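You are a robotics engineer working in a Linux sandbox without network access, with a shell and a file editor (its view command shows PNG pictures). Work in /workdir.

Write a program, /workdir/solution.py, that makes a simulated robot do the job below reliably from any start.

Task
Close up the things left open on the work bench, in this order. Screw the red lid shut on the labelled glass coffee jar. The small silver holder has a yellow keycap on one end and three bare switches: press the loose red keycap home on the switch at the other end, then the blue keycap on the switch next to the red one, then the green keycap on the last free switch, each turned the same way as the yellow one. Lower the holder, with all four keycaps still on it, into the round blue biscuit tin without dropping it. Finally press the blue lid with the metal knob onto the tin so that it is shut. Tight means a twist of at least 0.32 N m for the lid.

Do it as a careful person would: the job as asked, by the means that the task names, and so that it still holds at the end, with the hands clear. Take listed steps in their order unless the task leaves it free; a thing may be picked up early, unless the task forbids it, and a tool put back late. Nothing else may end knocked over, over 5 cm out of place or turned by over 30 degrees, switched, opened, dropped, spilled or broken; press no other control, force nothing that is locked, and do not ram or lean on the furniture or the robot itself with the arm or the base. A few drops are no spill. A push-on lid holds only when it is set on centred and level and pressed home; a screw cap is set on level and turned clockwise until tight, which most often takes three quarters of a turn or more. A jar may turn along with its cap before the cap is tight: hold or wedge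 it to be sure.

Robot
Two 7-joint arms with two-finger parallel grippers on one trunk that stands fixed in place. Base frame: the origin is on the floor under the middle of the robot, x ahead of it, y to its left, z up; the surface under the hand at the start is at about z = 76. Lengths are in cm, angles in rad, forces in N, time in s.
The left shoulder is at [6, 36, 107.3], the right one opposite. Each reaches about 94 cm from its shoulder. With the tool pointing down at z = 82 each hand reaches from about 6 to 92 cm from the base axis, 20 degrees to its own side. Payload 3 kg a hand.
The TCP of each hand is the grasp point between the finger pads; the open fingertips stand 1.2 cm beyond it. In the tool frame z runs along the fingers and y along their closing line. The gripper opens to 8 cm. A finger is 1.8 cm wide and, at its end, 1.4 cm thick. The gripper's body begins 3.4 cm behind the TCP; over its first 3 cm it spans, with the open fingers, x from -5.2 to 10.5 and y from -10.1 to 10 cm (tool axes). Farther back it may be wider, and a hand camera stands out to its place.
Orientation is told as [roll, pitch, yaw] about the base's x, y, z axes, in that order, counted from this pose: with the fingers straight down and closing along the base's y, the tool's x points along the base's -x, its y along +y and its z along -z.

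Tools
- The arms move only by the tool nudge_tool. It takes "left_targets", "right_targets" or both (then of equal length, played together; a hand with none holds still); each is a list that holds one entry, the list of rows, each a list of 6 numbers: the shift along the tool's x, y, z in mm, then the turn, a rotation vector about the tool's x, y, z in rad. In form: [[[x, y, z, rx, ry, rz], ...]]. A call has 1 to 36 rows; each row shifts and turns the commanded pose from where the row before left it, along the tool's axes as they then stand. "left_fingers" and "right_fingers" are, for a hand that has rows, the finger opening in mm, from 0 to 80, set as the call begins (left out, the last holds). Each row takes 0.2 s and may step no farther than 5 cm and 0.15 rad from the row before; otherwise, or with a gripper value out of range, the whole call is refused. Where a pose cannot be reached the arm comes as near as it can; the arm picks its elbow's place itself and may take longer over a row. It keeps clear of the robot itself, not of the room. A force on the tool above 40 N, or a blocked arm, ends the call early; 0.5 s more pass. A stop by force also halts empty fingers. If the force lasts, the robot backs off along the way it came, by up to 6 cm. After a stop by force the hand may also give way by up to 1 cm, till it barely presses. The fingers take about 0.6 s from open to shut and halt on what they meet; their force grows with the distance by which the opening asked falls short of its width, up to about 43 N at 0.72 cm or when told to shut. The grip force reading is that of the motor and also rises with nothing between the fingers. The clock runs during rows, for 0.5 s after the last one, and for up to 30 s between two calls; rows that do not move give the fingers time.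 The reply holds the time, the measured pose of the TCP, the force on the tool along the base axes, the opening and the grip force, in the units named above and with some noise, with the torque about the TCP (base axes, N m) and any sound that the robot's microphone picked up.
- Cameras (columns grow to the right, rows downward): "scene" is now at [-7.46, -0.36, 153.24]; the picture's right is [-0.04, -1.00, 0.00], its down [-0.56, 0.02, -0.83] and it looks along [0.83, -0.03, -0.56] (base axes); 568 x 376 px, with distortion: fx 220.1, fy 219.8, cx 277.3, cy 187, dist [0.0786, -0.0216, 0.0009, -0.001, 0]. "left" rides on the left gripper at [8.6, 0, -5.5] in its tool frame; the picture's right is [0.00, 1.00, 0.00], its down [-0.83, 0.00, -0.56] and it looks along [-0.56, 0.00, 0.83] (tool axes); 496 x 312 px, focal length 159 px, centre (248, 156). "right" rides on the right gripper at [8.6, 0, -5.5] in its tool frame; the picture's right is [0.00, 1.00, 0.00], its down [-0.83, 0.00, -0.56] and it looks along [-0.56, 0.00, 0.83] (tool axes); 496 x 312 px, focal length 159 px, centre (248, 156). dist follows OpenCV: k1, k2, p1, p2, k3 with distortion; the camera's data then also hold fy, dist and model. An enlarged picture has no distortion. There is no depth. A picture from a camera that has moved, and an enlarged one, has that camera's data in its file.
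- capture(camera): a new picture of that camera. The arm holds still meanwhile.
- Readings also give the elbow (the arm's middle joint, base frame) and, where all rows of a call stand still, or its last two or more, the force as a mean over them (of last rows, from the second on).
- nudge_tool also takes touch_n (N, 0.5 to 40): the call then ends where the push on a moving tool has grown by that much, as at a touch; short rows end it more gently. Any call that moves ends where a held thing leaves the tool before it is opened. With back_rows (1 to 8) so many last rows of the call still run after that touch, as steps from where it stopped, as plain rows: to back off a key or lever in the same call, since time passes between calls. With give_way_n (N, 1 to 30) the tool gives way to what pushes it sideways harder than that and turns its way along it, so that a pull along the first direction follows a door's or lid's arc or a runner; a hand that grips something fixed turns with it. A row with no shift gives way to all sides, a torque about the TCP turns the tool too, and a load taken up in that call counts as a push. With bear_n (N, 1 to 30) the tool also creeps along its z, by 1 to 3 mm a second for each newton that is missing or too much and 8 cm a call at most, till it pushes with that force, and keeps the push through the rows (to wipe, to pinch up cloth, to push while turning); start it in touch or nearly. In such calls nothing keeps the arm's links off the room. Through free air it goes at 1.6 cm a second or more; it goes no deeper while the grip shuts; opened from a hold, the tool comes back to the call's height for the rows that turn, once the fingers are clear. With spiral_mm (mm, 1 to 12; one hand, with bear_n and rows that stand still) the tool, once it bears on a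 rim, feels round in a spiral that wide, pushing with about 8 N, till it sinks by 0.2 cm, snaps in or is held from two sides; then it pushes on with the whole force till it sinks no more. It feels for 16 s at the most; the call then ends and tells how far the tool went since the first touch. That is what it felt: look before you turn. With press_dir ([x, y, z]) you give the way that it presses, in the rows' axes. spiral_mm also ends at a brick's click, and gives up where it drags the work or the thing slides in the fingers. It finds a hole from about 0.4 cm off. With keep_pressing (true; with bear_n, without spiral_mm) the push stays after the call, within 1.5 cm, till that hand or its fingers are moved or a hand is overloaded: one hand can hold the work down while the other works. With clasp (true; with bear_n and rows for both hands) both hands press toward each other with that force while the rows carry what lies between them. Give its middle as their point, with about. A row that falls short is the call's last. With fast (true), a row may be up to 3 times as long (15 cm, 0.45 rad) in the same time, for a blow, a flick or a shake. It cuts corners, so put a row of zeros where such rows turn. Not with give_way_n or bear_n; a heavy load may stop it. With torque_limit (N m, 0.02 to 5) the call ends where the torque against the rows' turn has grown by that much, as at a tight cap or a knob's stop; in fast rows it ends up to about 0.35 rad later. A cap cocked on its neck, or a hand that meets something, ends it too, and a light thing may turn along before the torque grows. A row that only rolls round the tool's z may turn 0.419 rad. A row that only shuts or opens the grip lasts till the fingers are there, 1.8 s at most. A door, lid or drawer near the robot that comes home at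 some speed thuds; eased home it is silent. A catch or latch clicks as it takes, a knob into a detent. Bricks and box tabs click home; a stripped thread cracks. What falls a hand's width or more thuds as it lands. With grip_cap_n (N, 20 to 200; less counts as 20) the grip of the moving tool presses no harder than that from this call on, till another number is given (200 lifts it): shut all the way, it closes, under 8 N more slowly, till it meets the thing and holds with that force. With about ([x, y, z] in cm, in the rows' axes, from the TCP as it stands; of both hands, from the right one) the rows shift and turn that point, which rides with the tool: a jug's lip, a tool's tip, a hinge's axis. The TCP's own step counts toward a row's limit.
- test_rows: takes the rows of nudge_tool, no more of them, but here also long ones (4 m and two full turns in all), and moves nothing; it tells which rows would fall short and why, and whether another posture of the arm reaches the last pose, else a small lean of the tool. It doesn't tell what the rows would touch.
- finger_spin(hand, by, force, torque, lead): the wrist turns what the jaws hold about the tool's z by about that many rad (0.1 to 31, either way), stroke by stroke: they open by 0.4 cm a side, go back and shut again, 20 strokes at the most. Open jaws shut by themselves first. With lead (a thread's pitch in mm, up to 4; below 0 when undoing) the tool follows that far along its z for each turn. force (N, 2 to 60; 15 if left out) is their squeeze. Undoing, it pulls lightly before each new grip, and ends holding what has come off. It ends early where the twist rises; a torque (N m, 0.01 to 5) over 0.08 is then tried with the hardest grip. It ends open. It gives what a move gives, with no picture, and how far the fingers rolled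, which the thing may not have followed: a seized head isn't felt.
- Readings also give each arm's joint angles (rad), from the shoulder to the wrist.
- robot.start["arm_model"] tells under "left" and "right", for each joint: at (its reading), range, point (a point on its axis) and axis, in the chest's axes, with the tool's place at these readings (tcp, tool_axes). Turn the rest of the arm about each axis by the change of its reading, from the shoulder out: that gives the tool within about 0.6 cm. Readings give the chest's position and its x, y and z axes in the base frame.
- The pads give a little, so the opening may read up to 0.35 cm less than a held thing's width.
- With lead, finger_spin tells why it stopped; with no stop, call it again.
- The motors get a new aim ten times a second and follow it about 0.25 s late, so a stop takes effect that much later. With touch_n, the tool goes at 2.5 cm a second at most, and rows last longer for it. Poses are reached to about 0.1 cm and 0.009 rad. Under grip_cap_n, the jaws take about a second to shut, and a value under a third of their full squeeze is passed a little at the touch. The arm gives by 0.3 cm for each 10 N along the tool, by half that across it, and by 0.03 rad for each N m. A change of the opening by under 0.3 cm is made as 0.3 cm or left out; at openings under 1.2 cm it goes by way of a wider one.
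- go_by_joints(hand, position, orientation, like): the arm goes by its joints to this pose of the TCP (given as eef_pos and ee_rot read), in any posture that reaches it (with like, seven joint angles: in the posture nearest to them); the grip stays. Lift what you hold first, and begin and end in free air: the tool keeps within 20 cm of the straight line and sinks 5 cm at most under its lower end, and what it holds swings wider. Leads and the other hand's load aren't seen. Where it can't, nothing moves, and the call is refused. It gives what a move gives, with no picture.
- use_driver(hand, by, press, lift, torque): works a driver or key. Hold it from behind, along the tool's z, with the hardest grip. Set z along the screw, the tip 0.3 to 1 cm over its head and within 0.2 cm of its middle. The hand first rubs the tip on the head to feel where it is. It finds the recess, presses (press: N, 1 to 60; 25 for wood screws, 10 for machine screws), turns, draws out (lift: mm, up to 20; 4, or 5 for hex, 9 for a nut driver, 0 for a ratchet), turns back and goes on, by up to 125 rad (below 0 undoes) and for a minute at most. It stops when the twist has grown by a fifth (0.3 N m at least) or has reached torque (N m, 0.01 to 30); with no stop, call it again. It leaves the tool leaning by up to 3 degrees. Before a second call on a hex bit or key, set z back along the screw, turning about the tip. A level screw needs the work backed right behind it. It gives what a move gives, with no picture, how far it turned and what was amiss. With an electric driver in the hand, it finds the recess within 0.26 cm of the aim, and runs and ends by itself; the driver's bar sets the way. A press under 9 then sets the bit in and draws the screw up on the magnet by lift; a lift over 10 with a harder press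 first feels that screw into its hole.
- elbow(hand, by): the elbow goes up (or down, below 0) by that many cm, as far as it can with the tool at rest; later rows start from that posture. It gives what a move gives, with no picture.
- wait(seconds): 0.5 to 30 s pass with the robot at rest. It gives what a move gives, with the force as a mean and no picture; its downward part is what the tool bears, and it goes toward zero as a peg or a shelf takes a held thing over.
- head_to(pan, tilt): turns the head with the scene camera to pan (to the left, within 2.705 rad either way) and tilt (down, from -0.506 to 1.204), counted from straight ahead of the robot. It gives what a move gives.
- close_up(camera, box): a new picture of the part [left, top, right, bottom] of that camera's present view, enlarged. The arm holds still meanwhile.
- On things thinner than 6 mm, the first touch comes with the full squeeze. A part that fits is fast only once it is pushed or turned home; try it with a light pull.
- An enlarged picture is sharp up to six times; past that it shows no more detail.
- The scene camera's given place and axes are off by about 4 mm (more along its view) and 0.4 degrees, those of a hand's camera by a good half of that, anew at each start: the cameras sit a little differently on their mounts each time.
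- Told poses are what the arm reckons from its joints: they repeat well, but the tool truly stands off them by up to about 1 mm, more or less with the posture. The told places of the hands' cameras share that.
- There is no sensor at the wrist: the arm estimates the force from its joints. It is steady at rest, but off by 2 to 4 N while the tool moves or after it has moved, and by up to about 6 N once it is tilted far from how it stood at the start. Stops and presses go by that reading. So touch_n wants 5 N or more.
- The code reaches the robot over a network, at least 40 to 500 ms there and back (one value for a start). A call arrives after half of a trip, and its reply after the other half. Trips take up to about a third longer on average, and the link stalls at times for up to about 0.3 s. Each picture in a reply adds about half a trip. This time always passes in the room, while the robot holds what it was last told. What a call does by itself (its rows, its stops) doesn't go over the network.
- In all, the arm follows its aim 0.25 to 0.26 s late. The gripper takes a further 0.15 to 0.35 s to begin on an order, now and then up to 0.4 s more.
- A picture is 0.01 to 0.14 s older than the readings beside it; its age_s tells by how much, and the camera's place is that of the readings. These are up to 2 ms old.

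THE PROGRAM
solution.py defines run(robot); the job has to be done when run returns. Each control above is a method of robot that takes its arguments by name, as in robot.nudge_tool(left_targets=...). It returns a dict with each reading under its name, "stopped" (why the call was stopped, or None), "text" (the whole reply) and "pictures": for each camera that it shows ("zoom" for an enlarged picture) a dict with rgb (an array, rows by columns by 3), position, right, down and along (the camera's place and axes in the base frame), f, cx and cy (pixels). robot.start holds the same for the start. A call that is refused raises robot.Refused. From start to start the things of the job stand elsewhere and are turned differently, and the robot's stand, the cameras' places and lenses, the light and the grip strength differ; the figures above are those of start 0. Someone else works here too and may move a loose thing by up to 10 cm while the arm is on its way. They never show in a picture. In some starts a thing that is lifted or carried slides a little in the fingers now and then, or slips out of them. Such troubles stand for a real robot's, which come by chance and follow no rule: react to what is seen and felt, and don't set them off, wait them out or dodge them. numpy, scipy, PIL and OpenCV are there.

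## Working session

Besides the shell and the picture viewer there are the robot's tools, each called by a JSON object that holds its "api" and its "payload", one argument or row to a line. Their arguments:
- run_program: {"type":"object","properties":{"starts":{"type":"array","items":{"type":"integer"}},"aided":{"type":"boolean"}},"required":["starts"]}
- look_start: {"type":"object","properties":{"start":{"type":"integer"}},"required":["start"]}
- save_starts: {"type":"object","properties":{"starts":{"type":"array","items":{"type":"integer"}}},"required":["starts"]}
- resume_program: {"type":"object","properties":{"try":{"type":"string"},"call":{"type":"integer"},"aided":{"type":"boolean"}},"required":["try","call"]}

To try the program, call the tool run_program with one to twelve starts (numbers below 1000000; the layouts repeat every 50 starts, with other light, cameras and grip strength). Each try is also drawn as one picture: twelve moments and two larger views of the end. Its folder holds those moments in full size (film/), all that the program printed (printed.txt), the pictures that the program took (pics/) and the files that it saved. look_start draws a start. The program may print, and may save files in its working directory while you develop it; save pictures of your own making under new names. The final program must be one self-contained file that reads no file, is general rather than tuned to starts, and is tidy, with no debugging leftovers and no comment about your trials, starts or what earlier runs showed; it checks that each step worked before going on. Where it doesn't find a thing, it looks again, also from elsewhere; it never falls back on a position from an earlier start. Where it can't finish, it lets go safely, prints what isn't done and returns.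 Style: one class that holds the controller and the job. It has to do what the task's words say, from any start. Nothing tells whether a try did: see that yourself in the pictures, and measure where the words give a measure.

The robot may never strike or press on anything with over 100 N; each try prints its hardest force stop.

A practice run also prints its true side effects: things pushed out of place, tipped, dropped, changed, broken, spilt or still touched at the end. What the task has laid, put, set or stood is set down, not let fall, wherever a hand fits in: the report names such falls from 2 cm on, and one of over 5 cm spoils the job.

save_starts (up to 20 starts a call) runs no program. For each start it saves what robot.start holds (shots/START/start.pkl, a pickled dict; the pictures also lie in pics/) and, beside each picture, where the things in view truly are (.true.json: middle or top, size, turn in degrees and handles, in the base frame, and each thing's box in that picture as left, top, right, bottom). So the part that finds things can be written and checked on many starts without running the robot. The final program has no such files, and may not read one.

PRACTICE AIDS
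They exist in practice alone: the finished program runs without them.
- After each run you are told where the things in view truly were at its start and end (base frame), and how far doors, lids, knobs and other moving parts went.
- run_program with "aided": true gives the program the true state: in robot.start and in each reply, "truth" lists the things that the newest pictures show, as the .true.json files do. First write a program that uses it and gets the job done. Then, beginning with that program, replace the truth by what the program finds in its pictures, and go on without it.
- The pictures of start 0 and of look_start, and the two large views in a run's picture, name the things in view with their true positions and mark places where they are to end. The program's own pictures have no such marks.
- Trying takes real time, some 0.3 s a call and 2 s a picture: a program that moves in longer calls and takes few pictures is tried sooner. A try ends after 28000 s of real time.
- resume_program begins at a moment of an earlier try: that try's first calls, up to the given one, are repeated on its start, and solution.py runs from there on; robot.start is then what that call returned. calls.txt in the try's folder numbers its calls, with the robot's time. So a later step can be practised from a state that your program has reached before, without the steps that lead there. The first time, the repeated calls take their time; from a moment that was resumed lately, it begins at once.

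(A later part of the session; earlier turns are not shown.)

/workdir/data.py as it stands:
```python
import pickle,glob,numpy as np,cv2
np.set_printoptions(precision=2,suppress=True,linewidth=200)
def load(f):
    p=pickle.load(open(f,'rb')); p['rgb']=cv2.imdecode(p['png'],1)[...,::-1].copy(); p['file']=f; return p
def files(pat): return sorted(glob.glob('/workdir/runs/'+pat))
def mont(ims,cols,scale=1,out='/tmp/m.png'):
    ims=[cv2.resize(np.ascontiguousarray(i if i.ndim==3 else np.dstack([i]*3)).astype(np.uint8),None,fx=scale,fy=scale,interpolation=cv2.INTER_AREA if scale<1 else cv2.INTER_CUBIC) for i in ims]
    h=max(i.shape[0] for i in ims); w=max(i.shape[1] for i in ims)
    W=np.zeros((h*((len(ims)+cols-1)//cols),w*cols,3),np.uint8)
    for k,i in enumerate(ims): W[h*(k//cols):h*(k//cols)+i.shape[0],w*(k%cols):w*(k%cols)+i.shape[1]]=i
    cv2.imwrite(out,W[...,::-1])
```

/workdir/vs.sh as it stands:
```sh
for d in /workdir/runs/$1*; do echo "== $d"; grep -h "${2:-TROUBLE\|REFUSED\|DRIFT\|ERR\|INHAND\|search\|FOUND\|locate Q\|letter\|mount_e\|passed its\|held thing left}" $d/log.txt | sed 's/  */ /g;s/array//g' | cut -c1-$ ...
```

View /tmp/m.png

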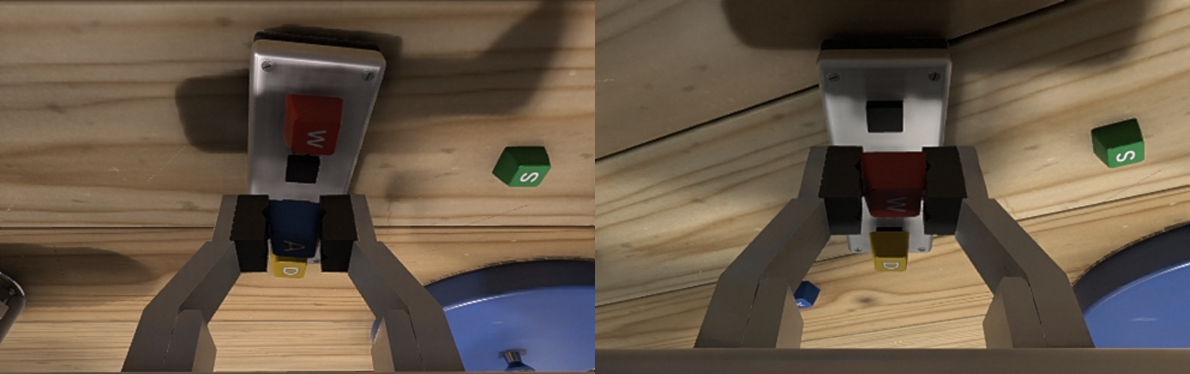

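{"api": "run_program", "payload": {
  "starts": [163,20016,52,53,60,61,110,115,270,5011,77703,900025],
  "aided": true
}}

```text
start 163: the program ran to its end; ended at 591 s after 259 calls; force stops 0; side effects: none; picture: runs/039_start163/film.png
truly, at the start (base frame, cm): coffee jar middle [46.0, 35.8, 84.1], turned -40.0 degrees; keycap holder middle [69.6, 11.9, 77.0], turned -139.0 degrees; biscuit tin middle [70.0, -17.0, 80.2], turned -90.0 degrees; lid middle [50.5, -6.0, 77.7], turned -90.0 degrees; lid middle [49.0, 24.0, 77.3], turned -90.0 degrees; microfibre cloth middle [95.9, 37.4, 127.0], its own corners [[82.4, 54.3, 122.8], [82.9, 22.1, 122.3], [111.2, 21.2, 127.4], [111.4, 53.5, 127.3]], 94% lying open; blue keycap middle [61.0, 20.0, 76.5], turned 0.0 degrees; cell tester middle [75.0, 34.0, 77.8], turned -90.0 degrees; charger switch middle [77.0, 46.6, 78.9], turned to 10.0 degrees (shut 10.0, open -10.0); green keycap middle [69.0, 0.0, 76.5], turned 0.0 degrees; red keycap middle [69.0, 20.0, 76.5], turned 0.0 degrees; yellow keycap middle [66.7, 9.3, 78.5], turned -139.0 degrees
truly, at the end (base frame, cm): coffee jar middle [46.5, 35.3, 84.1], turned -59.0 degrees; keycap holder middle [67.7, -20.4, 77.4], turned 136.0 degrees; biscuit tin middle [70.6, -16.6, 80.2], turned -90.0 degrees; lid middle [46.5, 35.3, 91.3], turned 17.0 degrees; cross screwdriver middle [45.0, -55.0, 77.5], turned -90.0 degrees; spare orange thumb stick middle [57.2, -54.6, 81.1], turned to 0.0 degrees (shut 0.0, open 22.0); spare blue thumb stick middle [57.2, -48.9, 81.1], turned to 0.0 degrees (shut 0.0, open 22.0); game controller middle [55.9, -52.0, 78.2], turned -90.0 degrees
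truly, parts that move: charger switch turns from 10 (shut) to -10 (open) degrees: 10 at the start, 10 to 10 on the way, 10 at the end; spare orange thumb stick turns from 0 (shut) to 22 (open) degrees: 0 at the start, 0 to 0 on the way, 0 at the end; spare blue thumb stick turns from 0 (shut) to 22 (open) degrees: 0 at the start, 0 to 0 on the way, 0 at the end; spare direction pad slides from 0 (shut) to 2 (open) mm: -0 at the start, -0 to -0 on the way, -0 at the end; test button slides from 0 (shut) to 2 (open) mm: -0 at the start, -0 to -0 on the way, -0 at the end; spare back bumper slides from 0 (shut) to 1 (open) mm: -0 at the start, -0 to -0 on the way, -0 at the end; kitchen scale tare button slides from 0 (shut) to 2 (open) mm: -0 at the start, -0 to -0 on the way, -0 at the end; tester bay spring slides from 0 (shut) to 3 (open) mm: -0 at the start, -0 to -0 on the way, -0 at the end

start 20016: the program ran to its end; ended at 987 s after 483 calls; force stops 0; side effects: none; picture: runs/039_start20016/film.png
truly, at the start (base frame, cm): coffee jar middle [50.7, 41.5, 84.1], turned -30.0 degrees; keycap holder middle [69.5, 8.3, 77.0], turned -98.0 degrees; biscuit tin middle [65.0, -27.0, 80.2], turned -90.0 degrees; lid middle [44.0, 14.0, 77.3], turned -90.0 degrees; blue keycap middle [56.0, 10.0, 76.5], turned 0.0 degrees; notebook middle [93.8, -29.1, 127.6], turned -93.0 degrees; red keycap middle [64.0, 10.0, 76.5], turned 0.0 degrees; test button middle [70.0, 26.2, 78.1], slid to -0.0 (shut 0.0, open 0.2); cell tester middle [70.0, 24.0, 77.8], turned -90.0 degrees; yellow keycap middle [69.0, 4.4, 78.5], turned -98.0 degrees; lid middle [45.5, -16.0, 77.7], turned -90.0 degrees; green keycap middle [64.0, -10.0, 76.5], turned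 0.0 degrees; controller dock middle [84.0, -36.0, 78.1], turned -90.0 degrees; charger switch middle [72.0, 36.6, 78.9], turned to 10.0 degrees (shut 10.0, open -10.0); spare direction pad middle [53.1, -57.1, 80.3], slid to -0.0 (shut 0.0, open 0.2); spare back bumper middle [55.5, -58.0, 79.8], slid to -0.0 (shut 0.0, open 0.1)
truly, at the end (base frame, cm): coffee jar middle [50.8, 42.0, 84.1], turned -59.0 degrees; keycap holder middle [62.5, -30.0, 77.4], turned 135.0 degrees; biscuit tin middle [65.1, -26.7, 80.2], turned -90.0 degrees; lid middle [50.8, 42.0, 91.3], turned 76.0 degrees; cross screwdriver middle [40.0, -65.0, 77.5], turned -90.0 degrees; game controller middle [50.9, -62.0, 78.2], turned -90.0 degrees; sticky notes middle [63.5, 62.0, 76.5], turned -85.0 degrees
truly, parts that move: test button slides from 0 (shut) to 2 (open) mm: -0 at the start, -0 to -0 on the way, -0 at the end; charger switch turns from 10 (shut) to -10 (open) degrees: 10 at the start, 10 to 10 on the way, 10 at the end; spare direction pad slides from 0 (shut) to 2 (open) mm: -0 at the start, -0 to -0 on the way, -0 at the end; spare back bumper slides from 0 (shut) to 1 (open) mm: -0 at the start, -0 to -0 on the way, -0 at the end; spare blue thumb stick turns from 0 (shut) to 22 (open) degrees: 0 at the start, 0 to 0 on the way, 0 at the end; spare orange thumb stick turns from 0 (shut) to 22 (open) degrees: 0 at the start, 0 to 0 on the way, 0 at the end; spare brake trigger slides from 0 (shut) to 4 (open) mm: -0 at the start, -0 to -0 on the way, -0 at the end; spare next bumper slides from 0 (shut) to 1 (open) mm: -0 at the start, -0 to -0 on the way, -0 at the end
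trouble: the green keycap slipped
trouble: the right hand did not get where it was sent

start 52: the program ran to its end; ended at 713 s after 349 calls; force stops 1, the hardest at 40 N; side effects: none; picture: runs/039_start52/film.png
truly, at the start (base frame, cm): coffee jar middle [55.0, 48.7, 84.1], turned 70.0 degrees; keycap holder middle [67.5, 8.6, 77.0], turned -169.0 degrees; biscuit tin middle [70.0, -17.0, 80.2], turned -90.0 degrees; lid middle [49.0, 24.0, 77.3], turned -90.0 degrees; blue keycap middle [61.0, 20.0, 76.5], turned 0.0 degrees; red keycap middle [69.0, 20.0, 76.5], turned 0.0 degrees; yellow keycap middle [63.7, 7.9, 78.5], turned -169.0 degrees; lid middle [50.5, -6.0, 77.7], turned -90.0 degrees; cell tester middle [75.0, 34.0, 77.8], turned -90.0 degrees; green keycap middle [69.0, 0.0, 76.5], turned 0.0 degrees; power bank box middle [92.8, 9.4, 136.5], turned -69.0 degrees; charger switch middle [77.0, 46.6, 78.9], turned to 10.0 degrees (shut 10.0, open -10.0)
truly, at the end (base frame, cm): coffee jar middle [55.0, 48.6, 84.1], turned 54.0 degrees; biscuit tin middle [70.6, -16.5, 80.2], turned -90.0 degrees; lid middle [55.0, 48.6, 91.3], turned 96.0 degrees; cross screwdriver middle [45.0, -55.0, 77.5], turned -90.0 degrees; game controller middle [55.9, -52.0, 78.2], turned -90.0 degrees
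truly, parts that move: charger switch turns from 10 (shut) to -10 (open) degrees: 10 at the start, 10 to 10 on the way, 10 at the end; spare orange thumb stick turns from 0 (shut) to 22 (open) degrees: 0 at the start, 0 to 0 on the way, 0 at the end; spare blue thumb stick turns from 0 (shut) to 22 (open) degrees: 0 at the start, 0 to 0 on the way, 0 at the end; spare direction pad slides from 0 (shut) to 2 (open) mm: -0 at the start, -0 to -0 on the way, -0 at the end; spare back bumper slides from 0 (shut) to 1 (open) mm: -0 at the start, -0 to -0 on the way, -0 at the end; test button slides from 0 (shut) to 2 (open) mm: -0 at the start, -0 to -0 on the way, -0 at the end; kitchen scale tare button slides from 0 (shut) to 2 (open) mm: -0 at the start, -0 to -0 on the way, -0 at the end; spare next bumper slides from 0 (shut) to 1 (open) mm: -0 at the start, -0 to -0 on the way, -0 at the end
trouble: the holder does not show its four keycaps in the tin

start 53: the program ran to its end; ended at 916 s after 447 calls; force stops 1, the hardest at 40 N; side effects: none; picture: runs/039_start53/film.png
truly, at the start (base frame, cm): coffee jar middle [58.9, 44.8, 84.1], turned 124.0 degrees; keycap holder middle [68.9, 6.1, 77.0], turned -127.0 degrees; biscuit tin middle [70.0, -22.0, 80.2], turned -90.0 degrees; spare direction pad middle [58.1, -52.1, 80.3], slid to -0.0 (shut 0.0, open 0.2); lid middle [49.0, 19.0, 77.3], turned -90.0 degrees; lid middle [50.5, -11.0, 77.7], turned -90.0 degrees; spare blue thumb stick middle [57.2, -54.0, 81.1], turned to 0.0 degrees (shut 0.0, open 22.0); spare back bumper middle [60.5, -53.0, 79.8], slid to -0.0 (shut 0.0, open 0.1); spare brake trigger middle [61.0, -52.6, 78.8], slid to -0.0 (shut 0.0, open 0.4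); blue keycap middle [61.0, 15.0, 76.5], turned 0.0 degrees; green keycap middle [69.0, -5.0, 76.5], turned 0.0 degrees; game controller middle [55.9, -57.0, 78.2], turned -90.0 degrees; spare orange thumb stick middle [57.2, -59.7, 81.1], turned to 0.0 degrees (shut 0.0, open 22.0); controller dock middle [89.0, -31.0, 78.1], turned -90.0 degrees; kitchen scale middle [77.0, -52.0, 76.9], turned -90.0 degrees; kitchen scale tare button middle [68.4, -57.5, 77.9], slid to -0.0 (shut 0.0, open 0.2)
truly, at the end (base frame, cm): coffee jar middle [58.8, 44.6, 84.1], turned 102.0 degrees; keycap holder middle [73.1, -19.6, 77.4], turned -60.0 degrees; biscuit tin middle [69.9, -22.1, 80.2], turned -90.0 degrees; lid middle [58.8, 44.6, 91.3], turned 82.0 degrees; cross screwdriver middle [45.0, -60.0, 77.5], turned -90.0 degrees; spare blue thumb stick middle [57.2, -54.0, 81.1], turned to 0.0 degrees (shut 0.0, open 22.0); spare orange thumb stick middle [57.2, -59.7, 81.1], turned to 0.0 degrees (shut 0.0, open 22.0); spare direction pad middle [58.1, -52.1, 80.3], slid to -0.0 (shut 0.0, open 0.2); game controller middle [55.9, -57.0, 78.2], turned -90.0 degrees
truly, parts that move: spare direction pad slides from 0 (shut) to 2 (open) mm: -0 at the start, -0 to -0 on the way, -0 at the end; spare blue thumb stick turns from 0 (shut) to 22 (open) degrees: 0 at the start, 0 to 0 on the way, 0 at the end; spare back bumper slides from 0 (shut) to 1 (open) mm: -0 at the start, -0 to -0 on the way, -0 at the end; spare brake trigger slides from 0 (shut) to 4 (open) mm: -0 at the start, -0 to -0 on the way, -0 at the end; spare orange thumb stick turns from 0 (shut) to 22 (open) degrees: 0 at the start, 0 to 0 on the way, 0 at the end; kitchen scale tare button slides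 from 0 (shut) to 2 (open) mm: -0 at the start, -0 to -0 on the way, -0 at the end; spare next bumper slides from 0 (shut) to 1 (open) mm: -0 at the start, -0 to -0 on the way, -0 at the end; test button slides from 0 (shut) to 2 (open) mm: -0 at the start, -0 to -0 on the way, -0 at the end

start 60: the program ran to its end; ended at 673 s after 331 calls; force stops 0; side effects: none; picture: runs/039_start60/film.png
truly, at the start (base frame, cm): coffee jar middle [56.2, 50.8, 84.1], turned 13.0 degrees; keycap holder middle [78.6, 6.4, 77.0], turned -8.0 degrees; biscuit tin middle [75.0, -17.0, 80.2], turned -90.0 degrees; lid middle [54.0, 24.0, 77.3], turned -90.0 degrees; spare direction pad middle [63.1, -47.1, 80.3], slid to -0.0 (shut 0.0, open 0.2); lid middle [55.5, -6.0, 77.7], turned -90.0 degrees; spare blue thumb stick middle [62.2, -48.9, 81.1], turned to 0.0 degrees (shut 0.0, open 22.0); spare back bumper middle [65.5, -48.0, 79.8], slid to -0.0 (shut 0.0, open 0.1); blue keycap middle [66.0, 20.0, 76.5], turned 0.0 degrees; green keycap middle [74.0, 0.0, 76.5], turned 0.0 degrees; game controller middle [60.9, -52.0, 78.2], turned -90.0 degrees; spare orange thumb stick middle [62.2, -54.6, 81.1], turned to 0.0 degrees (shut 0.0, open 22.0); kitchen scale middle [82.0, -47.0, 76.9], turned -90.0 degrees; kitchen scale tare button middle [73.4, -52.5, 77.9], slid to -0.0 (shut 0.0, open 0.2); controller dock middle [94.0, -26.0, 78.1], turned -90.0 degrees
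truly, at the end (base frame, cm): coffee jar middle [56.5, 49.7, 84.1], turned 1.0 degrees; keycap holder middle [73.6, -20.6, 77.4], turned -29.0 degrees; biscuit tin middle [75.3, -16.4, 80.2], turned -90.0 degrees; lid middle [56.5, 49.7, 91.3], turned 103.0 degrees; cross screwdriver middle [50.0, -55.0, 77.5], turned -90.0 degrees; game controller middle [60.9, -52.0, 78.2], turned -90.0 degrees
truly, parts that move: spare direction pad slides from 0 (shut) to 2 (open) mm: -0 at the start, -0 to -0 on the way, -0 at the end; spare blue thumb stick turns from 0 (shut) to 22 (open) degrees: 0 at the start, 0 to 0 on the way, 0 at the end; spare back bumper slides from 0 (shut) to 1 (open) mm: -0 at the start, -0 to -0 on the way, -0 at the end; spare orange thumb stick turns from 0 (shut) to 22 (open) degrees: 0 at the start, 0 to 0 on the way, 0 at the end; kitchen scale tare button slides from 0 (shut) to 2 (open) mm: -0 at the start, -0 to -0 on the way, -0 at the end; test button slides from 0 (shut) to 2 (open) mm: -0 at the start, -0 to -0 on the way, -0 at the end; charger switch turns from 10 (shut) to -10 (open) degrees: 10 at the start, 10 to 10 on the way, 10 at the end; tester bay spring slides from 0 (shut) to 3 (open) mm: -0 at the start, -0 to -0 on the way, -0 at the end

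start 61: the program ran to its end; ended at 647 s after 304 calls; force stops 0; side effects: none; picture: runs/039_start61/film.png
truly, at the start (base frame, cm): coffee jar middle [78.0, 17.3, 84.1], turned 147.0 degrees; keycap holder middle [75.4, 0.4, 77.0], turned -12.0 degrees; biscuit tin middle [70.0, -22.0, 80.2], turned -90.0 degrees; lid middle [49.0, 19.0, 77.3], turned -90.0 degrees; blue keycap middle [61.0, 15.0, 76.5], turned 0.0 degrees; red keycap middle [69.0, 15.0, 76.5], turned 0.0 degrees; lid middle [50.5, -11.0, 77.7], turned -90.0 degrees; cell tester middle [75.0, 29.0, 77.8], turned -90.0 degrees; green keycap middle [69.0, -5.0, 76.5], turned 0.0 degrees; yellow keycap middle [79.2, -0.4, 78.5], turned -12.0 degrees; charger switch middle [77.0, 41.6, 78.9], turned to 10.0 degrees (shut 10.0, open -10.0)
truly, at the end (base frame, cm): coffee jar middle [79.5, 17.1, 84.1], turned 134.0 degrees; keycap holder middle [73.0, -19.4, 77.4], turned 121.0 degrees; biscuit tin middle [69.6, -22.2, 80.2], turned -90.0 degrees; cross screwdriver middle [45.0, -60.0, 77.5], turned -90.0 degrees; spare orange thumb stick middle [57.2, -59.7, 81.1], turned to 0.0 degrees (shut 0.0, open 22.0); game controller middle [55.9, -57.0, 78.2], turned -90.0 degrees
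truly, parts that move: charger switch turns from 10 (shut) to -10 (open) degrees: 10 at the start, 10 to 10 on the way, 10 at the end; spare blue thumb stick turns from 0 (shut) to 22 (open) degrees: 0 at the start, 0 to 0 on the way, 0 at the end; spare orange thumb stick turns from 0 (shut) to 22 (open) degrees: 0 at the start, 0 to 0 on the way, 0 at the end; test button slides from 0 (shut) to 2 (open) mm: -0 at the start, -0 to -0 on the way, -0 at the end; spare direction pad slides from 0 (shut) to 2 (open) mm: -0 at the start, -0 to -0 on the way, -0 at the end; spare back bumper slides from 0 (shut) to 1 (open) mm: -0 at the start, -0 to -0 on the way, -0 at the end; tester bay spring slides from 0 (shut) to 3 (open) mm: -0 at the start, -0 to -0 on the way, -0 at the end; spray bottle trigger turns from 0 (shut) to 20 (open) degrees: -0 at the start, -0 to -0 on the way, -0 at the end

start 110: the program ran to its end; ended at 749 s after 412 calls; force stops 0; side effects: none; picture: runs/039_start110/film.png
truly, at the start (base frame, cm): coffee jar middle [56.2, 50.8, 84.1], turned 13.0 degrees; keycap holder middle [78.6, 6.4, 77.0], turned -8.0 degrees; biscuit tin middle [75.0, -17.0, 80.2], turned -90.0 degrees; lid middle [54.0, 24.0, 77.3], turned -90.0 degrees; blue keycap middle [66.0, 20.0, 76.5], turned 0.0 degrees; lid middle [55.5, -6.0, 77.7], turned -90.0 degrees; red keycap middle [74.0, 20.0, 76.5], turned 0.0 degrees; green keycap middle [74.0, 0.0, 76.5], turned 0.0 degrees; yellow keycap middle [82.5, 5.9, 78.5], turned -8.0 degrees; test button middle [80.0, 36.2, 78.1], slid to -0.0 (shut 0.0, open 0.2); cell tester middle [80.0, 34.0, 77.8], turned -90.0 degrees
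truly, at the end (base frame, cm): coffee jar middle [56.3, 51.0, 84.1], turned 0.0 degrees; keycap holder middle [73.7, -20.6, 77.4], turned -30.0 degrees; biscuit tin middle [75.5, -16.6, 80.2], turned -90.0 degrees; lid middle [56.3, 51.0, 91.3], turned 100.0 degrees; cross screwdriver middle [50.0, -55.0, 77.5], turned -90.0 degrees; game controller middle [60.9, -52.0, 78.2], turned -90.0 degrees
truly, parts that move: test button slides from 0 (shut) to 2 (open) mm: -0 at the start, -0 to -0 on the way, -0 at the end; spare orange thumb stick turns from 0 (shut) to 22 (open) degrees: 0 at the start, 0 to 0 on the way, 0 at the end; spare blue thumb stick turns from 0 (shut) to 22 (open) degrees: 0 at the start, 0 to 0 on the way, 0 at the end; spare direction pad slides from 0 (shut) to 2 (open) mm: -0 at the start, -0 to -0 on the way, -0 at the end; spare back bumper slides from 0 (shut) to 1 (open) mm: -0 at the start, -0 to -0 on the way, -0 at the end; charger switch turns from 10 (shut) to -10 (open) degrees: 10 at the start, 10 to 10 on the way, 10 at the end; kitchen scale tare button slides from 0 (shut) to 2 (open) mm: -0 at the start, -0 to -0 on the way, -0 at the end; spare next bumper slides from 0 (shut) to 1 (open) mm: -0 at the start, -0 to -0 on the way, -0 at the end

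start 115: the program ran to its end; ended at 657 s after 329 calls; force stops 0; side effects: none; picture: runs/039_start115/film.png
truly, at the start (base frame, cm): coffee jar middle [58.5, 22.2, 84.1], turned 102.0 degrees; keycap holder middle [72.9, 2.5, 77.0], turned -7.0 degrees; biscuit tin middle [70.0, -22.0, 80.2], turned -90.0 degrees; lid middle [50.5, -11.0, 77.7], turned -90.0 degrees; cell tester middle [75.0, 29.0, 77.8], turned -90.0 degrees; charger switch middle [77.0, 41.6, 78.9], turned to 10.0 degrees (shut 10.0, open -10.0); lid middle [49.0, 19.0, 77.3], turned -90.0 degrees; blue keycap middle [61.0, 15.0, 76.5], turned 0.0 degrees; microfibre cloth middle [95.9, 32.4, 127.0], its own corners [[82.4, 49.3, 122.8], [82.9, 17.1, 122.3], [111.2, 16.1, 127.4], [111.4, 48.5, 127.3]], 94% lying open; red keycap middle [69.0, 15.0, 76.5], turned 0.0 degrees; cell charger middle [82.0, 45.0, 78.1], turned -90.0 degrees; spare direction pad middle [58.1, -52.1, 80.3], slid to -0.0 (shut 0.0, open 0.2); green keycap middle [69.0, -5.0, 76.5], turned 0.0 degrees; spare blue thumb stick middle [57.2, -54.0, 81.1], turned to 0.0 degrees (shut 0.0, open 22.0); rechargeable cell middle [90.5, 34.7, 76.9], turned 7.0 degrees; rechargeable cell middle [90.9, 31.8, 76.9], turned 7.0 degrees
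truly, at the end (base frame, cm): coffee jar middle [58.5, 22.1, 84.1], turned 93.0 degrees; keycap holder middle [72.9, -19.3, 77.4], turned 120.0 degrees; biscuit tin middle [69.8, -22.2, 80.2], turned -90.0 degrees; cross screwdriver middle [45.0, -60.0, 77.5], turned -90.0 degrees; game controller middle [55.9, -57.0, 78.2], turned -90.0 degrees
truly, parts that move: charger switch turns from 10 (shut) to -10 (open) degrees: 10 at the start, 10 to 10 on the way, 10 at the end; spare direction pad slides from 0 (shut) to 2 (open) mm: -0 at the start, -0 to -0 on the way, -0 at the end; spare blue thumb stick turns from 0 (shut) to 22 (open) degrees: 0 at the start, 0 to 0 on the way, 0 at the end; spare orange thumb stick turns from 0 (shut) to 22 (open) degrees: 0 at the start, 0 to 0 on the way, 0 at the end; test button slides from 0 (shut) to 2 (open) mm: -0 at the start, -0 to -0 on the way, -0 at the end; spare back bumper slides from 0 (shut) to 1 (open) mm: -0 at the start, -0 to -0 on the way, -0 at the end; tester bay spring slides from 0 (shut) to 3 (open) mm: -0 at the start, -0 to -0 on the way, -0 at the end; spray bottle trigger turns from 0 (shut) to 20 (open) degrees: -0 at the start, -0 to -0 on the way, -0 at the end

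start 270: the program ran to its end; ended at 637 s after 347 calls; force stops 0; side effects: none; picture: runs/039_start270/film.png
truly, at the start (base frame, cm): coffee jar middle [55.9, 42.8, 84.1], turned 140.0 degrees; keycap holder middle [65.4, 12.0, 77.0], turned 14.0 degrees; biscuit tin middle [70.0, -17.0, 80.2], turned -90.0 degrees; lid middle [50.5, -6.0, 77.7], turned -90.0 degrees; green keycap middle [69.0, 0.0, 76.5], turned 0.0 degrees; lid middle [49.0, 24.0, 77.3], turned -90.0 degrees; yellow keycap middle [69.2, 13.0, 78.5], turned 14.0 degrees; blue keycap middle [61.0, 20.0, 76.5], turned 0.0 degrees; controller dock middle [89.0, -26.0, 78.1], turned -90.0 degrees; ramekin middle [94.0, -10.5, 78.3], turned -90.0 degrees
truly, at the end (base frame, cm): coffee jar middle [56.1, 42.9, 84.1], turned 118.0 degrees; keycap holder middle [73.1, -14.4, 77.4], turned 120.0 degrees; biscuit tin middle [69.7, -17.2, 80.2], turned -90.0 degrees; lid middle [56.1, 42.9, 91.4], turned 81.0 degrees; cross screwdriver middle [45.0, -55.0, 77.5], turned -90.0 degrees; game controller middle [55.9, -52.0, 78.2], turned -90.0 degrees
truly, parts that move: spare orange thumb stick turns from 0 (shut) to 22 (open) degrees: 0 at the start, 0 to 0 on the way, 0 at the end; spare blue thumb stick turns from 0 (shut) to 22 (open) degrees: 0 at the start, 0 to 0 on the way, 0 at the end; spare direction pad slides from 0 (shut) to 2 (open) mm: -0 at the start, -0 to -0 on the way, -0 at the end; spare next bumper slides from 0 (shut) to 1 (open) mm: -0 at the start, -0 to -0 on the way, -0 at the end; spare back bumper slides from 0 (shut) to 1 (open) mm: -0 at the start, -0 to -0 on the way, -0 at the end; spare brake trigger slides from 0 (shut)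 to 4 (open) mm: -0 at the start, -0 to -0 on the way, -0 at the end; test button slides from 0 (shut) to 2 (open) mm: -0 at the start, -0 to -0 on the way, -0 at the end; charger switch turns from 10 (shut) to -10 (open) degrees: 10 at the start, 10 to 10 on the way, 10 at the end

start 5011: the program ran to its end; ended at 705 s after 402 calls; force stops 0; side effects: none; picture: runs/039_start5011/film.png
truly, at the start (base frame, cm): coffee jar middle [78.0, 17.3, 84.1], turned 147.0 degrees; keycap holder middle [75.4, 0.4, 77.0], turned -12.0 degrees; biscuit tin middle [70.0, -22.0, 80.2], turned -90.0 degrees; spare direction pad middle [58.1, -52.1, 80.3], slid to -0.0 (shut 0.0, open 0.2); spare blue thumb stick middle [57.2, -54.0, 81.1], turned to 0.0 degrees (shut 0.0, open 22.0); spare back bumper middle [60.5, -53.0, 79.8], slid to -0.0 (shut 0.0, open 0.1); game controller middle [55.9, -57.0, 78.2], turned -90.0 degrees; spare orange thumb stick middle [57.2, -59.7, 81.1], turned to 0.0 degrees (shut 0.0, open 22.0); lid middle [50.5, -11.0, 77.7], turned -90.0 degrees; kitchen scale middle [77.0, -52.0, 76.9], turned -90.0 degrees; kitchen scale tare button middle [68.4, -57.5, 77.9], slid to -0.0 (shut 0.0, open 0.2); lid middle [49.0, 19.0, 77.3], turned -90.0 degrees; spare next bumper middle [60.5, -61.0, 79.8], slid to -0.0 (shut 0.0, open 0.1); controller dock middle [89.0, -31.0, 78.1], turned -90.0 degrees; green keycap middle [69.0, -5.0, 76.5], turned 0.0 degrees; blue keycap middle [61.0, 15.0, 76.5], turned 0.0 degrees
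truly, at the end (base frame, cm): coffee jar middle [78.5, 17.9, 84.1], turned 101.0 degrees; keycap holder middle [73.1, -19.6, 77.4], turned 120.0 degrees; biscuit tin middle [69.6, -22.3, 80.2], turned -90.0 degrees; cross screwdriver middle [45.0, -60.0, 77.5], turned -90.0 degrees; game controller middle [55.9, -57.0, 78.2], turned -90.0 degrees
truly, parts that move: spare direction pad slides from 0 (shut) to 2 (open) mm: -0 at the start, -0 to -0 on the way, -0 at the end; spare blue thumb stick turns from 0 (shut) to 22 (open) degrees: 0 at the start, 0 to 0 on the way, 0 at the end; spare back bumper slides from 0 (shut) to 1 (open) mm: -0 at the start, -0 to -0 on the way, -0 at the end; spare orange thumb stick turns from 0 (shut) to 22 (open) degrees: 0 at the start, 0 to 0 on the way, 0 at the end; kitchen scale tare button slides from 0 (shut) to 2 (open) mm: -0 at the start, -0 to -0 on the way, -0 at the end; spare next bumper slides from 0 (shut) to 1 (open) mm: -0 at the start, -0 to -0 on the way, -0 at the end; charger switch turns from 10 (shut) to -10 (open) degrees: 10 at the start, 10 to 10 on the way, 10 at the end; test button slides from 0 (shut) to 2 (open) mm: -0 at the start, -0 to -0 on the way, -0 at the end

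start 77703: the program ran to its end; ended at 657 s after 347 calls; force stops 0; side effects: none; picture: runs/039_start77703/film.png
truly, at the start (base frame, cm): coffee jar middle [58.9, 44.8, 84.1], turned 124.0 degrees; keycap holder middle [68.9, 6.1, 77.0], turned -127.0 degrees; biscuit tin middle [70.0, -22.0, 80.2], turned -90.0 degrees; spare direction pad middle [58.1, -52.1, 80.3], slid to -0.0 (shut 0.0, open 0.2); spare blue thumb stick middle [57.2, -54.0, 81.1], turned to 0.0 degrees (shut 0.0, open 22.0); lid middle [50.5, -11.0, 77.7], turned -90.0 degrees; spare back bumper middle [60.5, -53.0, 79.8], slid to -0.0 (shut 0.0, open 0.1); lid middle [49.0, 19.0, 77.3], turned -90.0 degrees; green keycap middle [69.0, -5.0, 76.5], turned 0.0 degrees; notebook middle [98.8, -24.1, 127.6], turned -93.0 degrees; controller dock middle [89.0, -31.0, 78.1], turned -90.0 degrees; game controller middle [55.9, -57.0, 78.2], turned -90.0 degrees; spare orange thumb stick middle [57.2, -59.7, 81.1], turned to 0.0 degrees (shut 0.0, open 22.0); kitchen scale middle [77.0, -52.0, 76.9], turned -90.0 degrees; kitchen scale tare button middle [68.4, -57.5, 77.9], slid to -0.0 (shut 0.0, open 0.2); blue keycap middle [61.0, 15.0, 76.5], turned 0.0 degrees
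truly, at the end (base frame, cm): coffee jar middle [59.2, 44.8, 84.1], turned 106.0 degrees; keycap holder middle [73.4, -20.3, 77.4], turned -75.0 degrees; biscuit tin middle [69.7, -22.1, 80.2], turned -90.0 degrees; lid middle [59.2, 44.8, 91.3], turned 86.0 degrees; cross screwdriver middle [45.0, -60.0, 77.5], turned -90.0 degrees; game controller middle [55.9, -57.0, 78.2], turned -90.0 degrees
truly, parts that move: spare direction pad slides from 0 (shut) to 2 (open) mm: -0 at the start, -0 to -0 on the way, -0 at the end; spare blue thumb stick turns from 0 (shut) to 22 (open) degrees: 0 at the start, 0 to 0 on the way, 0 at the end; spare back bumper slides from 0 (shut) to 1 (open) mm: -0 at the start, -0 to -0 on the way, -0 at the end; spare orange thumb stick turns from 0 (shut) to 22 (open) degrees: 0 at the start, 0 to 0 on the way, 0 at the end; kitchen scale tare button slides from 0 (shut) to 2 (open) mm: -0 at the start, -0 to -0 on the way, -0 at the end; spare next bumper slides from 0 (shut) to 1 (open) mm: -0 at the start, -0 to -0 on the way, -0 at the end; test button slides from 0 (shut) to 2 (open) mm: -0 at the start, -0 to -0 on the way, -0 at the end; charger switch turns from 10 (shut) to -10 (open) degrees: 10 at the start, 10 to 10 on the way, 10 at the end

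start 900025: the program ran to its end; ended at 668 s after 344 calls; force stops 1, the hardest at 40 N; side effects: none; picture: runs/039_start900025/film.png
truly, at the start (base frame, cm): coffee jar middle [49.5, 40.3, 84.1], turned 127.0 degrees; keycap holder middle [76.9, 6.9, 77.0], turned -28.0 degrees; biscuit tin middle [75.0, -17.0, 80.2], turned -90.0 degrees; lid middle [54.0, 24.0, 77.3], turned -90.0 degrees; blue keycap middle [66.0, 20.0, 76.5], turned 0.0 degrees; lid middle [55.5, -6.0, 77.7], turned -90.0 degrees; spare direction pad middle [63.1, -47.1, 80.3], slid to -0.0 (shut 0.0, open 0.2); spare blue thumb stick middle [62.2, -48.9, 81.1], turned to 0.0 degrees (shut 0.0, open 22.0); red keycap middle [74.0, 20.0, 76.5], turned 0.0 degrees; cell tester middle [80.0, 34.0, 77.8], turned -90.0 degrees
truly, at the end (base frame, cm): coffee jar middle [49.7, 39.8, 84.1], turned 83.0 degrees; biscuit tin middle [75.2, -17.6, 80.2], turned -90.0 degrees; lid middle [49.7, 39.8, 91.3], turned 56.0 degrees; cross screwdriver middle [50.0, -55.0, 77.5], turned -90.0 degrees; game controller middle [60.9, -52.0, 78.2], turned -90.0 degrees
truly, parts that move: spare direction pad slides from 0 (shut) to 2 (open) mm: -0 at the start, -0 to -0 on the way, -0 at the end; spare blue thumb stick turns from 0 (shut) to 22 (open) degrees: 0 at the start, 0 to 0 on the way, 0 at the end; spare orange thumb stick turns from 0 (shut) to 22 (open) degrees: 0 at the start, 0 to 0 on the way, 0 at the end; charger switch turns from 10 (shut) to -10 (open) degrees: 10 at the start, 10 to 10 on the way, 10 at the end; test button slides from 0 (shut) to 2 (open) mm: -0 at the start, -0 to -0 on the way, -0 at the end; kitchen scale tare button slides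 from 0 (shut) to 2 (open) mm: -0 at the start, -0 to -0 on the way, -0 at the end; spare back bumper slides from 0 (shut) to 1 (open) mm: -0 at the start, -0 to -0 on the way, -0 at the end; tester bay spring slides from 0 (shut) to 3 (open) mm: -0 at the start, -0 to -0 on the way, -0 at the end
trouble: the holder does not show its four keycaps in the tin
```

```bash
cd /workdir; python3 chk.py 039 | cut -c1-220; grep -H "DRIFT" runs/039*/log.txt | cut -c1-200; for s in 52 900025 20016; do echo == $s; grep -B9 -A2 "TROUBLE" runs/039_start$s/log.txt | sed 's/  */ /g' | cut -c1-250; done
```

```text
039_start110 r -3.9/1.5/6 b -1.3/1.5/0 g 1.3/1.5/0 y 3.9/1.5/0 Htilt 0 Tz -0.14,-0.16 snaps 4 presses 3 putback 10 other set()
039_start115 r -3.9/1.5/0 b -1.3/1.5/0 g 1.3/1.5/0 y 3.9/1.5/0 Htilt 0 Tz -0.05,-0.03 snaps 4 presses 3 putback 3 other set()
039_start163 r -3.9/1.5/0 b -1.3/1.5/0 g 1.3/1.5/0 y 3.9/1.5/0 Htilt 0 Tz -0.14,-0.27 snaps 4 presses 3 putback 1 other set()
039_start20016 r -4.0/1.5/0 b -1.3/1.5/0 g 1.3/1.5/-2 y 3.8/1.5/0 Htilt 0 Tz -0.44,-0.04 snaps 5 presses 3 putback 5 other {'heard: pop'}
039_start270 r -3.9/1.5/0 b -1.3/1.5/0 g 1.3/1.5/0 y 3.9/1.5/0 Htilt 0 Tz 0.07,-0.29 snaps 4 presses 3 putback 6 other set()
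039_start5011 r -3.9/1.5/0 b -1.3/1.5/0 g 1.3/1.5/0 y 3.9/1.5/0 Htilt 0 Tz 0.01,0.1,-0.15 snaps 4 presses 3 putback 8 other set()
039_start52 r -4.0/1.5/0 b -1.3/1.5/0 g 1.3/1.5/0 y 3.9/1.5/0 Htilt 0 Tz 0.03,-0.18 snaps 4 presses 3 putback 4 other set()
039_start53 r -3.9/1.5/0 b -1.3/1.5/0 g 1.3/1.5/0 y 3.9/1.5/0 Htilt 0 Tz 0.13,0.09 snaps 5 presses 3 putback 12 other {'heard: pop'}
039_start60 r -3.9/1.5/-2 b -1.3/1.5/0 g 1.3/1.5/0 y 3.9/1.5/0 Htilt 0 Tz 0.12,0.11 snaps 4 presses 3 putback 5 other set()
039_start61 r -3.9/1.5/0 b -1.3/1.5/0 g 1.3/1.5/0 y 3.9/1.5/0 Htilt 0 Tz -0.09,-0.01 snaps 4 presses 3 putback 2 other set()
039_start77703 r -3.9/1.5/0 b -1.3/1.5/0 g 1.2/1.5/0 y 3.9/1.5/0 Htilt 0 Tz 0.11,0.17 snaps 4 presses 3 putback 5 other set()
039_start900025 r -3.9/1.5/2 b -1.4/1.5/0 g 1.2/1.5/0 y 3.8/1.5/0 Htilt 0 Tz 0.08,0.01 snaps 4 presses 3 putback 3 other set()
== 52
291 586.1 r pack_holder<_run_code<_run_module_as_main [ 70.03 -19.38 90.59 2.36 0. 0.01] F [0.0, -1.6, -1.3] Tz 0.08 g 5.05 0.0 
292 588.4 r travel<look_into_tin<holder_is_in_tin [ 67.94 -13.41 97.45 2.1 0. 0. ] F [-0.3, -1.5, -1.4] Tz -0.01 g 5.05 0.1 
293 close_up right tin
 locate Q 0.55 [ 70.65 -16.58 76. 0. 0. 0. ]
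 ERR right tin [ 0.05 -0.08] yaw 0.000 tilt 0 seen 0.0 76.0 [76.0, 84.5]
 blob red 2.4
 blob blue 2.3
 blob green 1.2
 blob yellow 0.6
TROUBLE the holder does not show its four keycaps in the tin
PRINT trouble: the holder does not show its four keycaps in the tin
294 590.4 r set_fingers<recover<_run_code [ 67.94 -13.42 97.45 2.1 0. 0. ] F [-0.4, -1.4, -1.5] Tz -0.01 g 6.25 0.0 
== 900025
287 548.5 r pack_holder<_run_code<_run_module_as_main [ 72.99 -16.19 90.63 0.25 -0. 0. ] F [0.3, 1.8, -2.7] Tz 0.15 g 4.96 0.1 
288 551.6 r travel<look_into_tin<holder_is_in_tin [ 78.63 -19.28 97.43 -0.53 0.01 0. ] F [-1.2, 1.2, -0.7] Tz 0.11 g 4.96 0.1 
289 close_up right tin
 locate Q 0.84 [ 75.28 -17.65 76. 0. 0. 0. ]
 ERR right tin [ 0.08 -0.15] yaw 0.000 tilt 0 seen 0.0 76.0 [76.0, 84.5]
 blob red 2.7
 blob blue 2.5
 blob green 1.9
 blob yellow 0.5
TROUBLE the holder does not show its four keycaps in the tin
PRINT trouble: the holder does not show its four keycaps in the tin
290 553.4 r set_fingers<recover<_run_code [ 78.62 -19.28 97.44 -0.53 0.01 0. ] F [-1.2, 1.2, -0.7] Tz 0.11 g 6.16 0.1 
== 20016
274 557.7 l settle<take<fetch [64.6 -9.81 77.57 -1. 0. 0. ] F [-0.3, 0.2, 3.0] Tz 0.05 g 2.81 0.1 
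275 559.0 l set_fingers<pinch_keycap<take [64.59 -9.81 77.55 -1. 0. 0. ] F [-0.5, 0.2, 3.0] Tz 0.07 g 1.92 0.1 
276 561.1 l pinch_keycap<take<fetch [64.64 -9.81 77.21 -1. 0. 0. ] F [-2.2, 2.3, 8.1] Tz 0.23 g 1.92 0.0 
277 562.3 l pinch_keycap<take<fetch [64.65 -9.8 77.21 -1. 0. 0. ] F [-0.4, 0.9, 4.5] Tz 0.18 g 1.92 0.0 
278 564.0 l set_fingers<pinch_keycap<take [64.64 -9.83 77.21 -1. 0. 0. ] F [-0.6, 0.9, 4.8] Tz 0.15 g 1.63 13.0 
279 565.8 l pinch_keycap<take<fetch [64.58 -9.79 77.67 -1. 0. 0. ] F [-0.1, 0.4, 1.0] Tz -0.05 g 1.63 13.2 
280 close_up left heldgreen keycap
 INHAND green keycap q 1.00 [-0.02 0.07 -0.13] roll -0.077 ('true', array([-0.17, 0.18, 0.67]), 5)
281 568.1 l travel<hover_over_switch<put_on_switch [67.59 -3.48 79.16 -1.07 -0. 0. ] F [-0.4, 2.3, 0.1] Tz -0.05 g 1.33 0.0 ([67.7, -3.8, 76.5], 0) ['stopped in row 7 (left hand): the held thing left the tool; the commanded pose is now the measured o
TROUBLE the green keycap slipped
PRINT trouble: the green keycap slipped
282 569.8 l set_fingers<recover<_run_code [67.6 -3.47 79.18 -1.07 -0. 0. ] F [0.1, 2.0, -0.1] Tz -0.02 g 2.55 0.0 
--
 ERR right holder [ 0.04 -0. ] yaw -0.010 tilt 0 seen 0.0 76.0 [76.0, 77.9]
403 802.0 r travel<fetch<pack_holder [70.98 8.08 85.7 -1.2 0.26 0. ] F [1.0, 0.2, 0.2] Tz 0.1 g 5.81 0.0 
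404 close_up right holder
 locate Q 0.77 [71.53 6.7 76. 5.09 0. 0. ]
 blob yellow 3.2
 ERR right holder [ 0.03 -0. ] yaw -0.010 tilt 0 seen 0.0 76.0 [76.0, 77.9]
405 803.9 r take<fetch<pack_holder [70.98 8.08 85.7 -1.2 0.26 0. ] F [1.0, 0.2, 0.2] Tz 0.09 g 5.81 0.1 
406 807.9 r lower<take<fetch [70.98 8.11 78.78 -1.2 0.26 0. ] F [0.7, 0.2, -0.2] Tz 0.06 g 5.81 0.0 
407 810.0 r take<fetch<pack_holder [70.97 8.12 85.77 -1.2 0.26 0. ] F [0.2, 0.4, -0.1] Tz 0.0 g 5.81 0.0 
TROUBLE the right hand did not get where it was sent
PRINT trouble: the right hand did not get where it was sent
408 811.6 r set_fingers<recover<_run_code [70.97 8.12 85.77 -1.2 0.26 0. ] F [0.2, 0.3, 0.0] Tz 0.01 g 6.99 0.1 
```

```bash
cd /workdir; for s in 20016 53; do echo == $s; grep -B7 -A12 "heard: pop" runs/039_start$s/log.txt | sed 's/  */ /g;s/<_run_code//' | cut -c1-240; done; grep -n "^40[5-8] " runs/039_start20016/log.txt | cut -c1-400; sed -n '404,409p' runs/039_start20016/calls.txt | cut -c1-300
```

```text
== 20016
471 961.9 r settle<take<fetch [ 45.49 -15.99 79.25 -0.01 0.01 0. ] F [0.1, 0.6, -0.1] Tz 0.24 g 4.62 0.0 
472 964.3 r set_fingers<take<fetch [ 45.47 -15.99 79.23 0. 0. 0. ] F [0.5, 1.5, -0.4] Tz 0.07 g 2.0 45.2 
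473 968.4 r travel<shut_tin [ 65.21 -26.8 88.61 0. 0. 0. ] F [1.2, 1.0, -1.5] Tz 0.03 g 2.0 45.0 ([65.2, -26.8, 87.1], 0) 
474 969.4 r settle<shut_tin [ 65.21 -26.84 88.66 -0. 0. 0. ] F [1.2, 0.8, -1.5] Tz 0.03 g 2.0 45.5 ([65.2, -26.8, 87.1], 0) 
475 970.3 r settle<shut_tin [ 65.2 -26.84 88.65 0. 0. 0. ] F [1.2, 0.9, -1.6] Tz 0.02 g 2.0 45.1 ([65.2, -26.8, 87.1], 0) 
476 971.2 r settle<shut_tin [ 65.09 -26.75 88.61 0. 0. 0. ] F [1.4, 0.9, -1.1] Tz 0.06 g 2.0 45.1 ([65.1, -26.7, 87.1], 0) 
477 974.8 r lower<shut_tin [ 65.15 -26.81 86.33 -0. -0. 0. ] F [1.4, -1.2, -2.7] Tz 0.0 g 2.0 44.8 ([65.2, -26.8, 84.8], 0) ['heard: snap', 'stopped in row 13 (right hand): the force on the tool changed by as much as was asked; the commande
478 975.7 r press<shut_tin [ 65.09 -26.76 86.46 -0. -0. 0. ] F [2.3, -1.0, -1.6] Tz 0.13 g 2.0 44.1 ([65.1, -26.7, 84.9], 0) ['heard: pop']
479 977.4 r set_fingers<open_hand<let_go [ 65.1 -26.76 86.46 -0. -0. 0. ] F [1.4, 0.0, -1.0] Tz 0.15 g 4.59 0.1 ['heard: snap']
480 979.2 r let_go<shut_tin [ 65.05 -26.79 90.4 -0. -0. 0. ] F [0.0, 1.2, 0.6] Tz -0.06 g 4.59 0.0 
PRINT done: shutting the tin
PRINT done: standing the jar back
481 980.9 r set_fingers<recover<finish [ 65.05 -26.78 90.4 -0. -0. 0. ] F [0.0, 1.2, 0.7] Tz -0.05 g 5.77 0.0 
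482 982.7 r recover<finish [ 65.07 -26.67 98.09 0. 0. -0.01] F [0.4, -0.5, -0.4] Tz 0.21 g 5.77 0.1 
483 986.4 r travel<park<finish [ 32.97 -55.8 108.29 -0. 0. -0. ] F [1.1, 0.9, 0.1] Tz 0.06 g 5.77 0.1 
== 53
434 888.8 r set_fingers<take<fetch [ 50.48 -11.03 79.24 -0. -0. 0. ] F [-1.6, -1.4, -0.6] Tz -0.14 g 2.0 30.1 
435 890.1 r raise_elbow<travel<shut_tin [ 50.44 -11.1 79.23 -0. -0. -0. ] F [-0.2, -1.0, 0.0] Tz -0.11 g 2.0 30.0 ([50.5, -11.1, 77.7], 0) ['right hand out of reach, approached as far as the arm can: row 1']
436 894.3 r travel<shut_tin [ 69.8 -22.21 88.69 -0.01 -0. 0. ] F [-2.2, -0.8, -2.1] Tz -0.09 g 2.0 30.1 ([69.8, -22.2, 87.1], 0) 
437 895.4 r settle<shut_tin [ 69.93 -22.19 88.7 0. -0. 0. ] F [-1.6, -0.3, -3.2] Tz -0.08 g 2.0 30.1 ([69.9, -22.2, 87.2], 0) 
438 896.4 r settle<shut_tin [ 69.9 -22.06 88.66 -0.01 -0. -0. ] F [0.1, -2.6, -2.2] Tz -0.11 g 2.0 30.1 ([69.9, -22.1, 87.1], 0) 
439 897.5 r settle<shut_tin [ 69.87 -22.19 88.7 0.01 -0. 0.01] F [0.3, -1.7, -1.9] Tz -0.13 g 2.0 30.2 ([69.9, -22.2, 87.2], 0) 
440 901.1 r lower<shut_tin [ 69.86 -22.12 86.32 0. -0. 0. ] F [-1.1, -1.6, -2.1] Tz -0.13 g 2.0 29.8 ([69.9, -22.1, 84.8], 0) ['heard: snap', 'stopped in row 13 (right hand): the force on the tool changed by as much as was asked; the comman
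441 902.3 r press<shut_tin [ 69.9 -22.14 86.45 0. -0. 0. ] F [0.1, -1.5, -0.3] Tz -0.16 g 2.0 30.5 ([69.9, -22.2, 84.9], 0) ['heard: pop']
442 904.3 r set_fingers<open_hand<let_go [ 69.83 -22.15 86.43 0. 0. 0. ] F [0.6, -1.7, 0.4] Tz -0.15 g 4.62 0.0 ['heard: snap']
443 906.2 r let_go<shut_tin [ 69.86 -22.16 90.38 0. 0. 0. ] F [-0.2, -2.0, -0.7] Tz -0.06 g 4.62 0.0 
PRINT done: shutting the tin
PRINT done: standing the jar back
444 908.0 r set_fingers<recover<finish [ 69.86 -22.17 90.38 0. 0. 0. ] F [-0.2, -2.0, -0.7] Tz -0.05 g 5.81 0.1 
445 909.9 r recover<finish [ 69.89 -22.19 98.07 0. 0. 0. ] F [-0.4, -2.3, -1.5] Tz -0.21 g 5.81 0.0 
446 911.4 r raise_elbow<travel<park [ 69.9 -22.22 98.04 0. 0. 0. ] F [-1.2, -1.0, -0.5] Tz -0.2 g 5.81 0.0 ['right hand out of reach, approached as far as the arm can: row 1']
447 915.6 r travel<park<finish [ 32.95 -56.02 108.13 0. -0. 0. ] F [0.7, -0.9, -1.5] Tz -0.28 g 5.81 0.1 
635:405 803.9 r take<fetch<pack_holder [70.98  8.08 85.7  -1.2   0.26  0.  ] F [1.0, 0.2, 0.2] Tz 0.09 g 5.81 0.1  
636:406 807.9 r lower<take<fetch [70.98  8.11 78.78 -1.2   0.26  0.  ] F [0.7, 0.2, -0.2] Tz 0.06 g 5.81 0.0  
637:407 810.0 r take<fetch<pack_holder [70.97  8.12 85.77 -1.2   0.26  0.  ] F [0.2, 0.4, -0.1] Tz 0.0 g 5.81 0.0  
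640:408 811.6 r set_fingers<recover<_run_code [70.97  8.12 85.77 -1.2   0.26  0.  ] F [0.2, 0.3, 0.0] Tz 0.01 g 6.99 0.1  
404 802.3 s close_up
405 803.9 s nudge_tool
406 807.9 s nudge_tool
407 810.0 s nudge_tool
408 811.6 s nudge_tool
409 814.1 s nudge_tool
```

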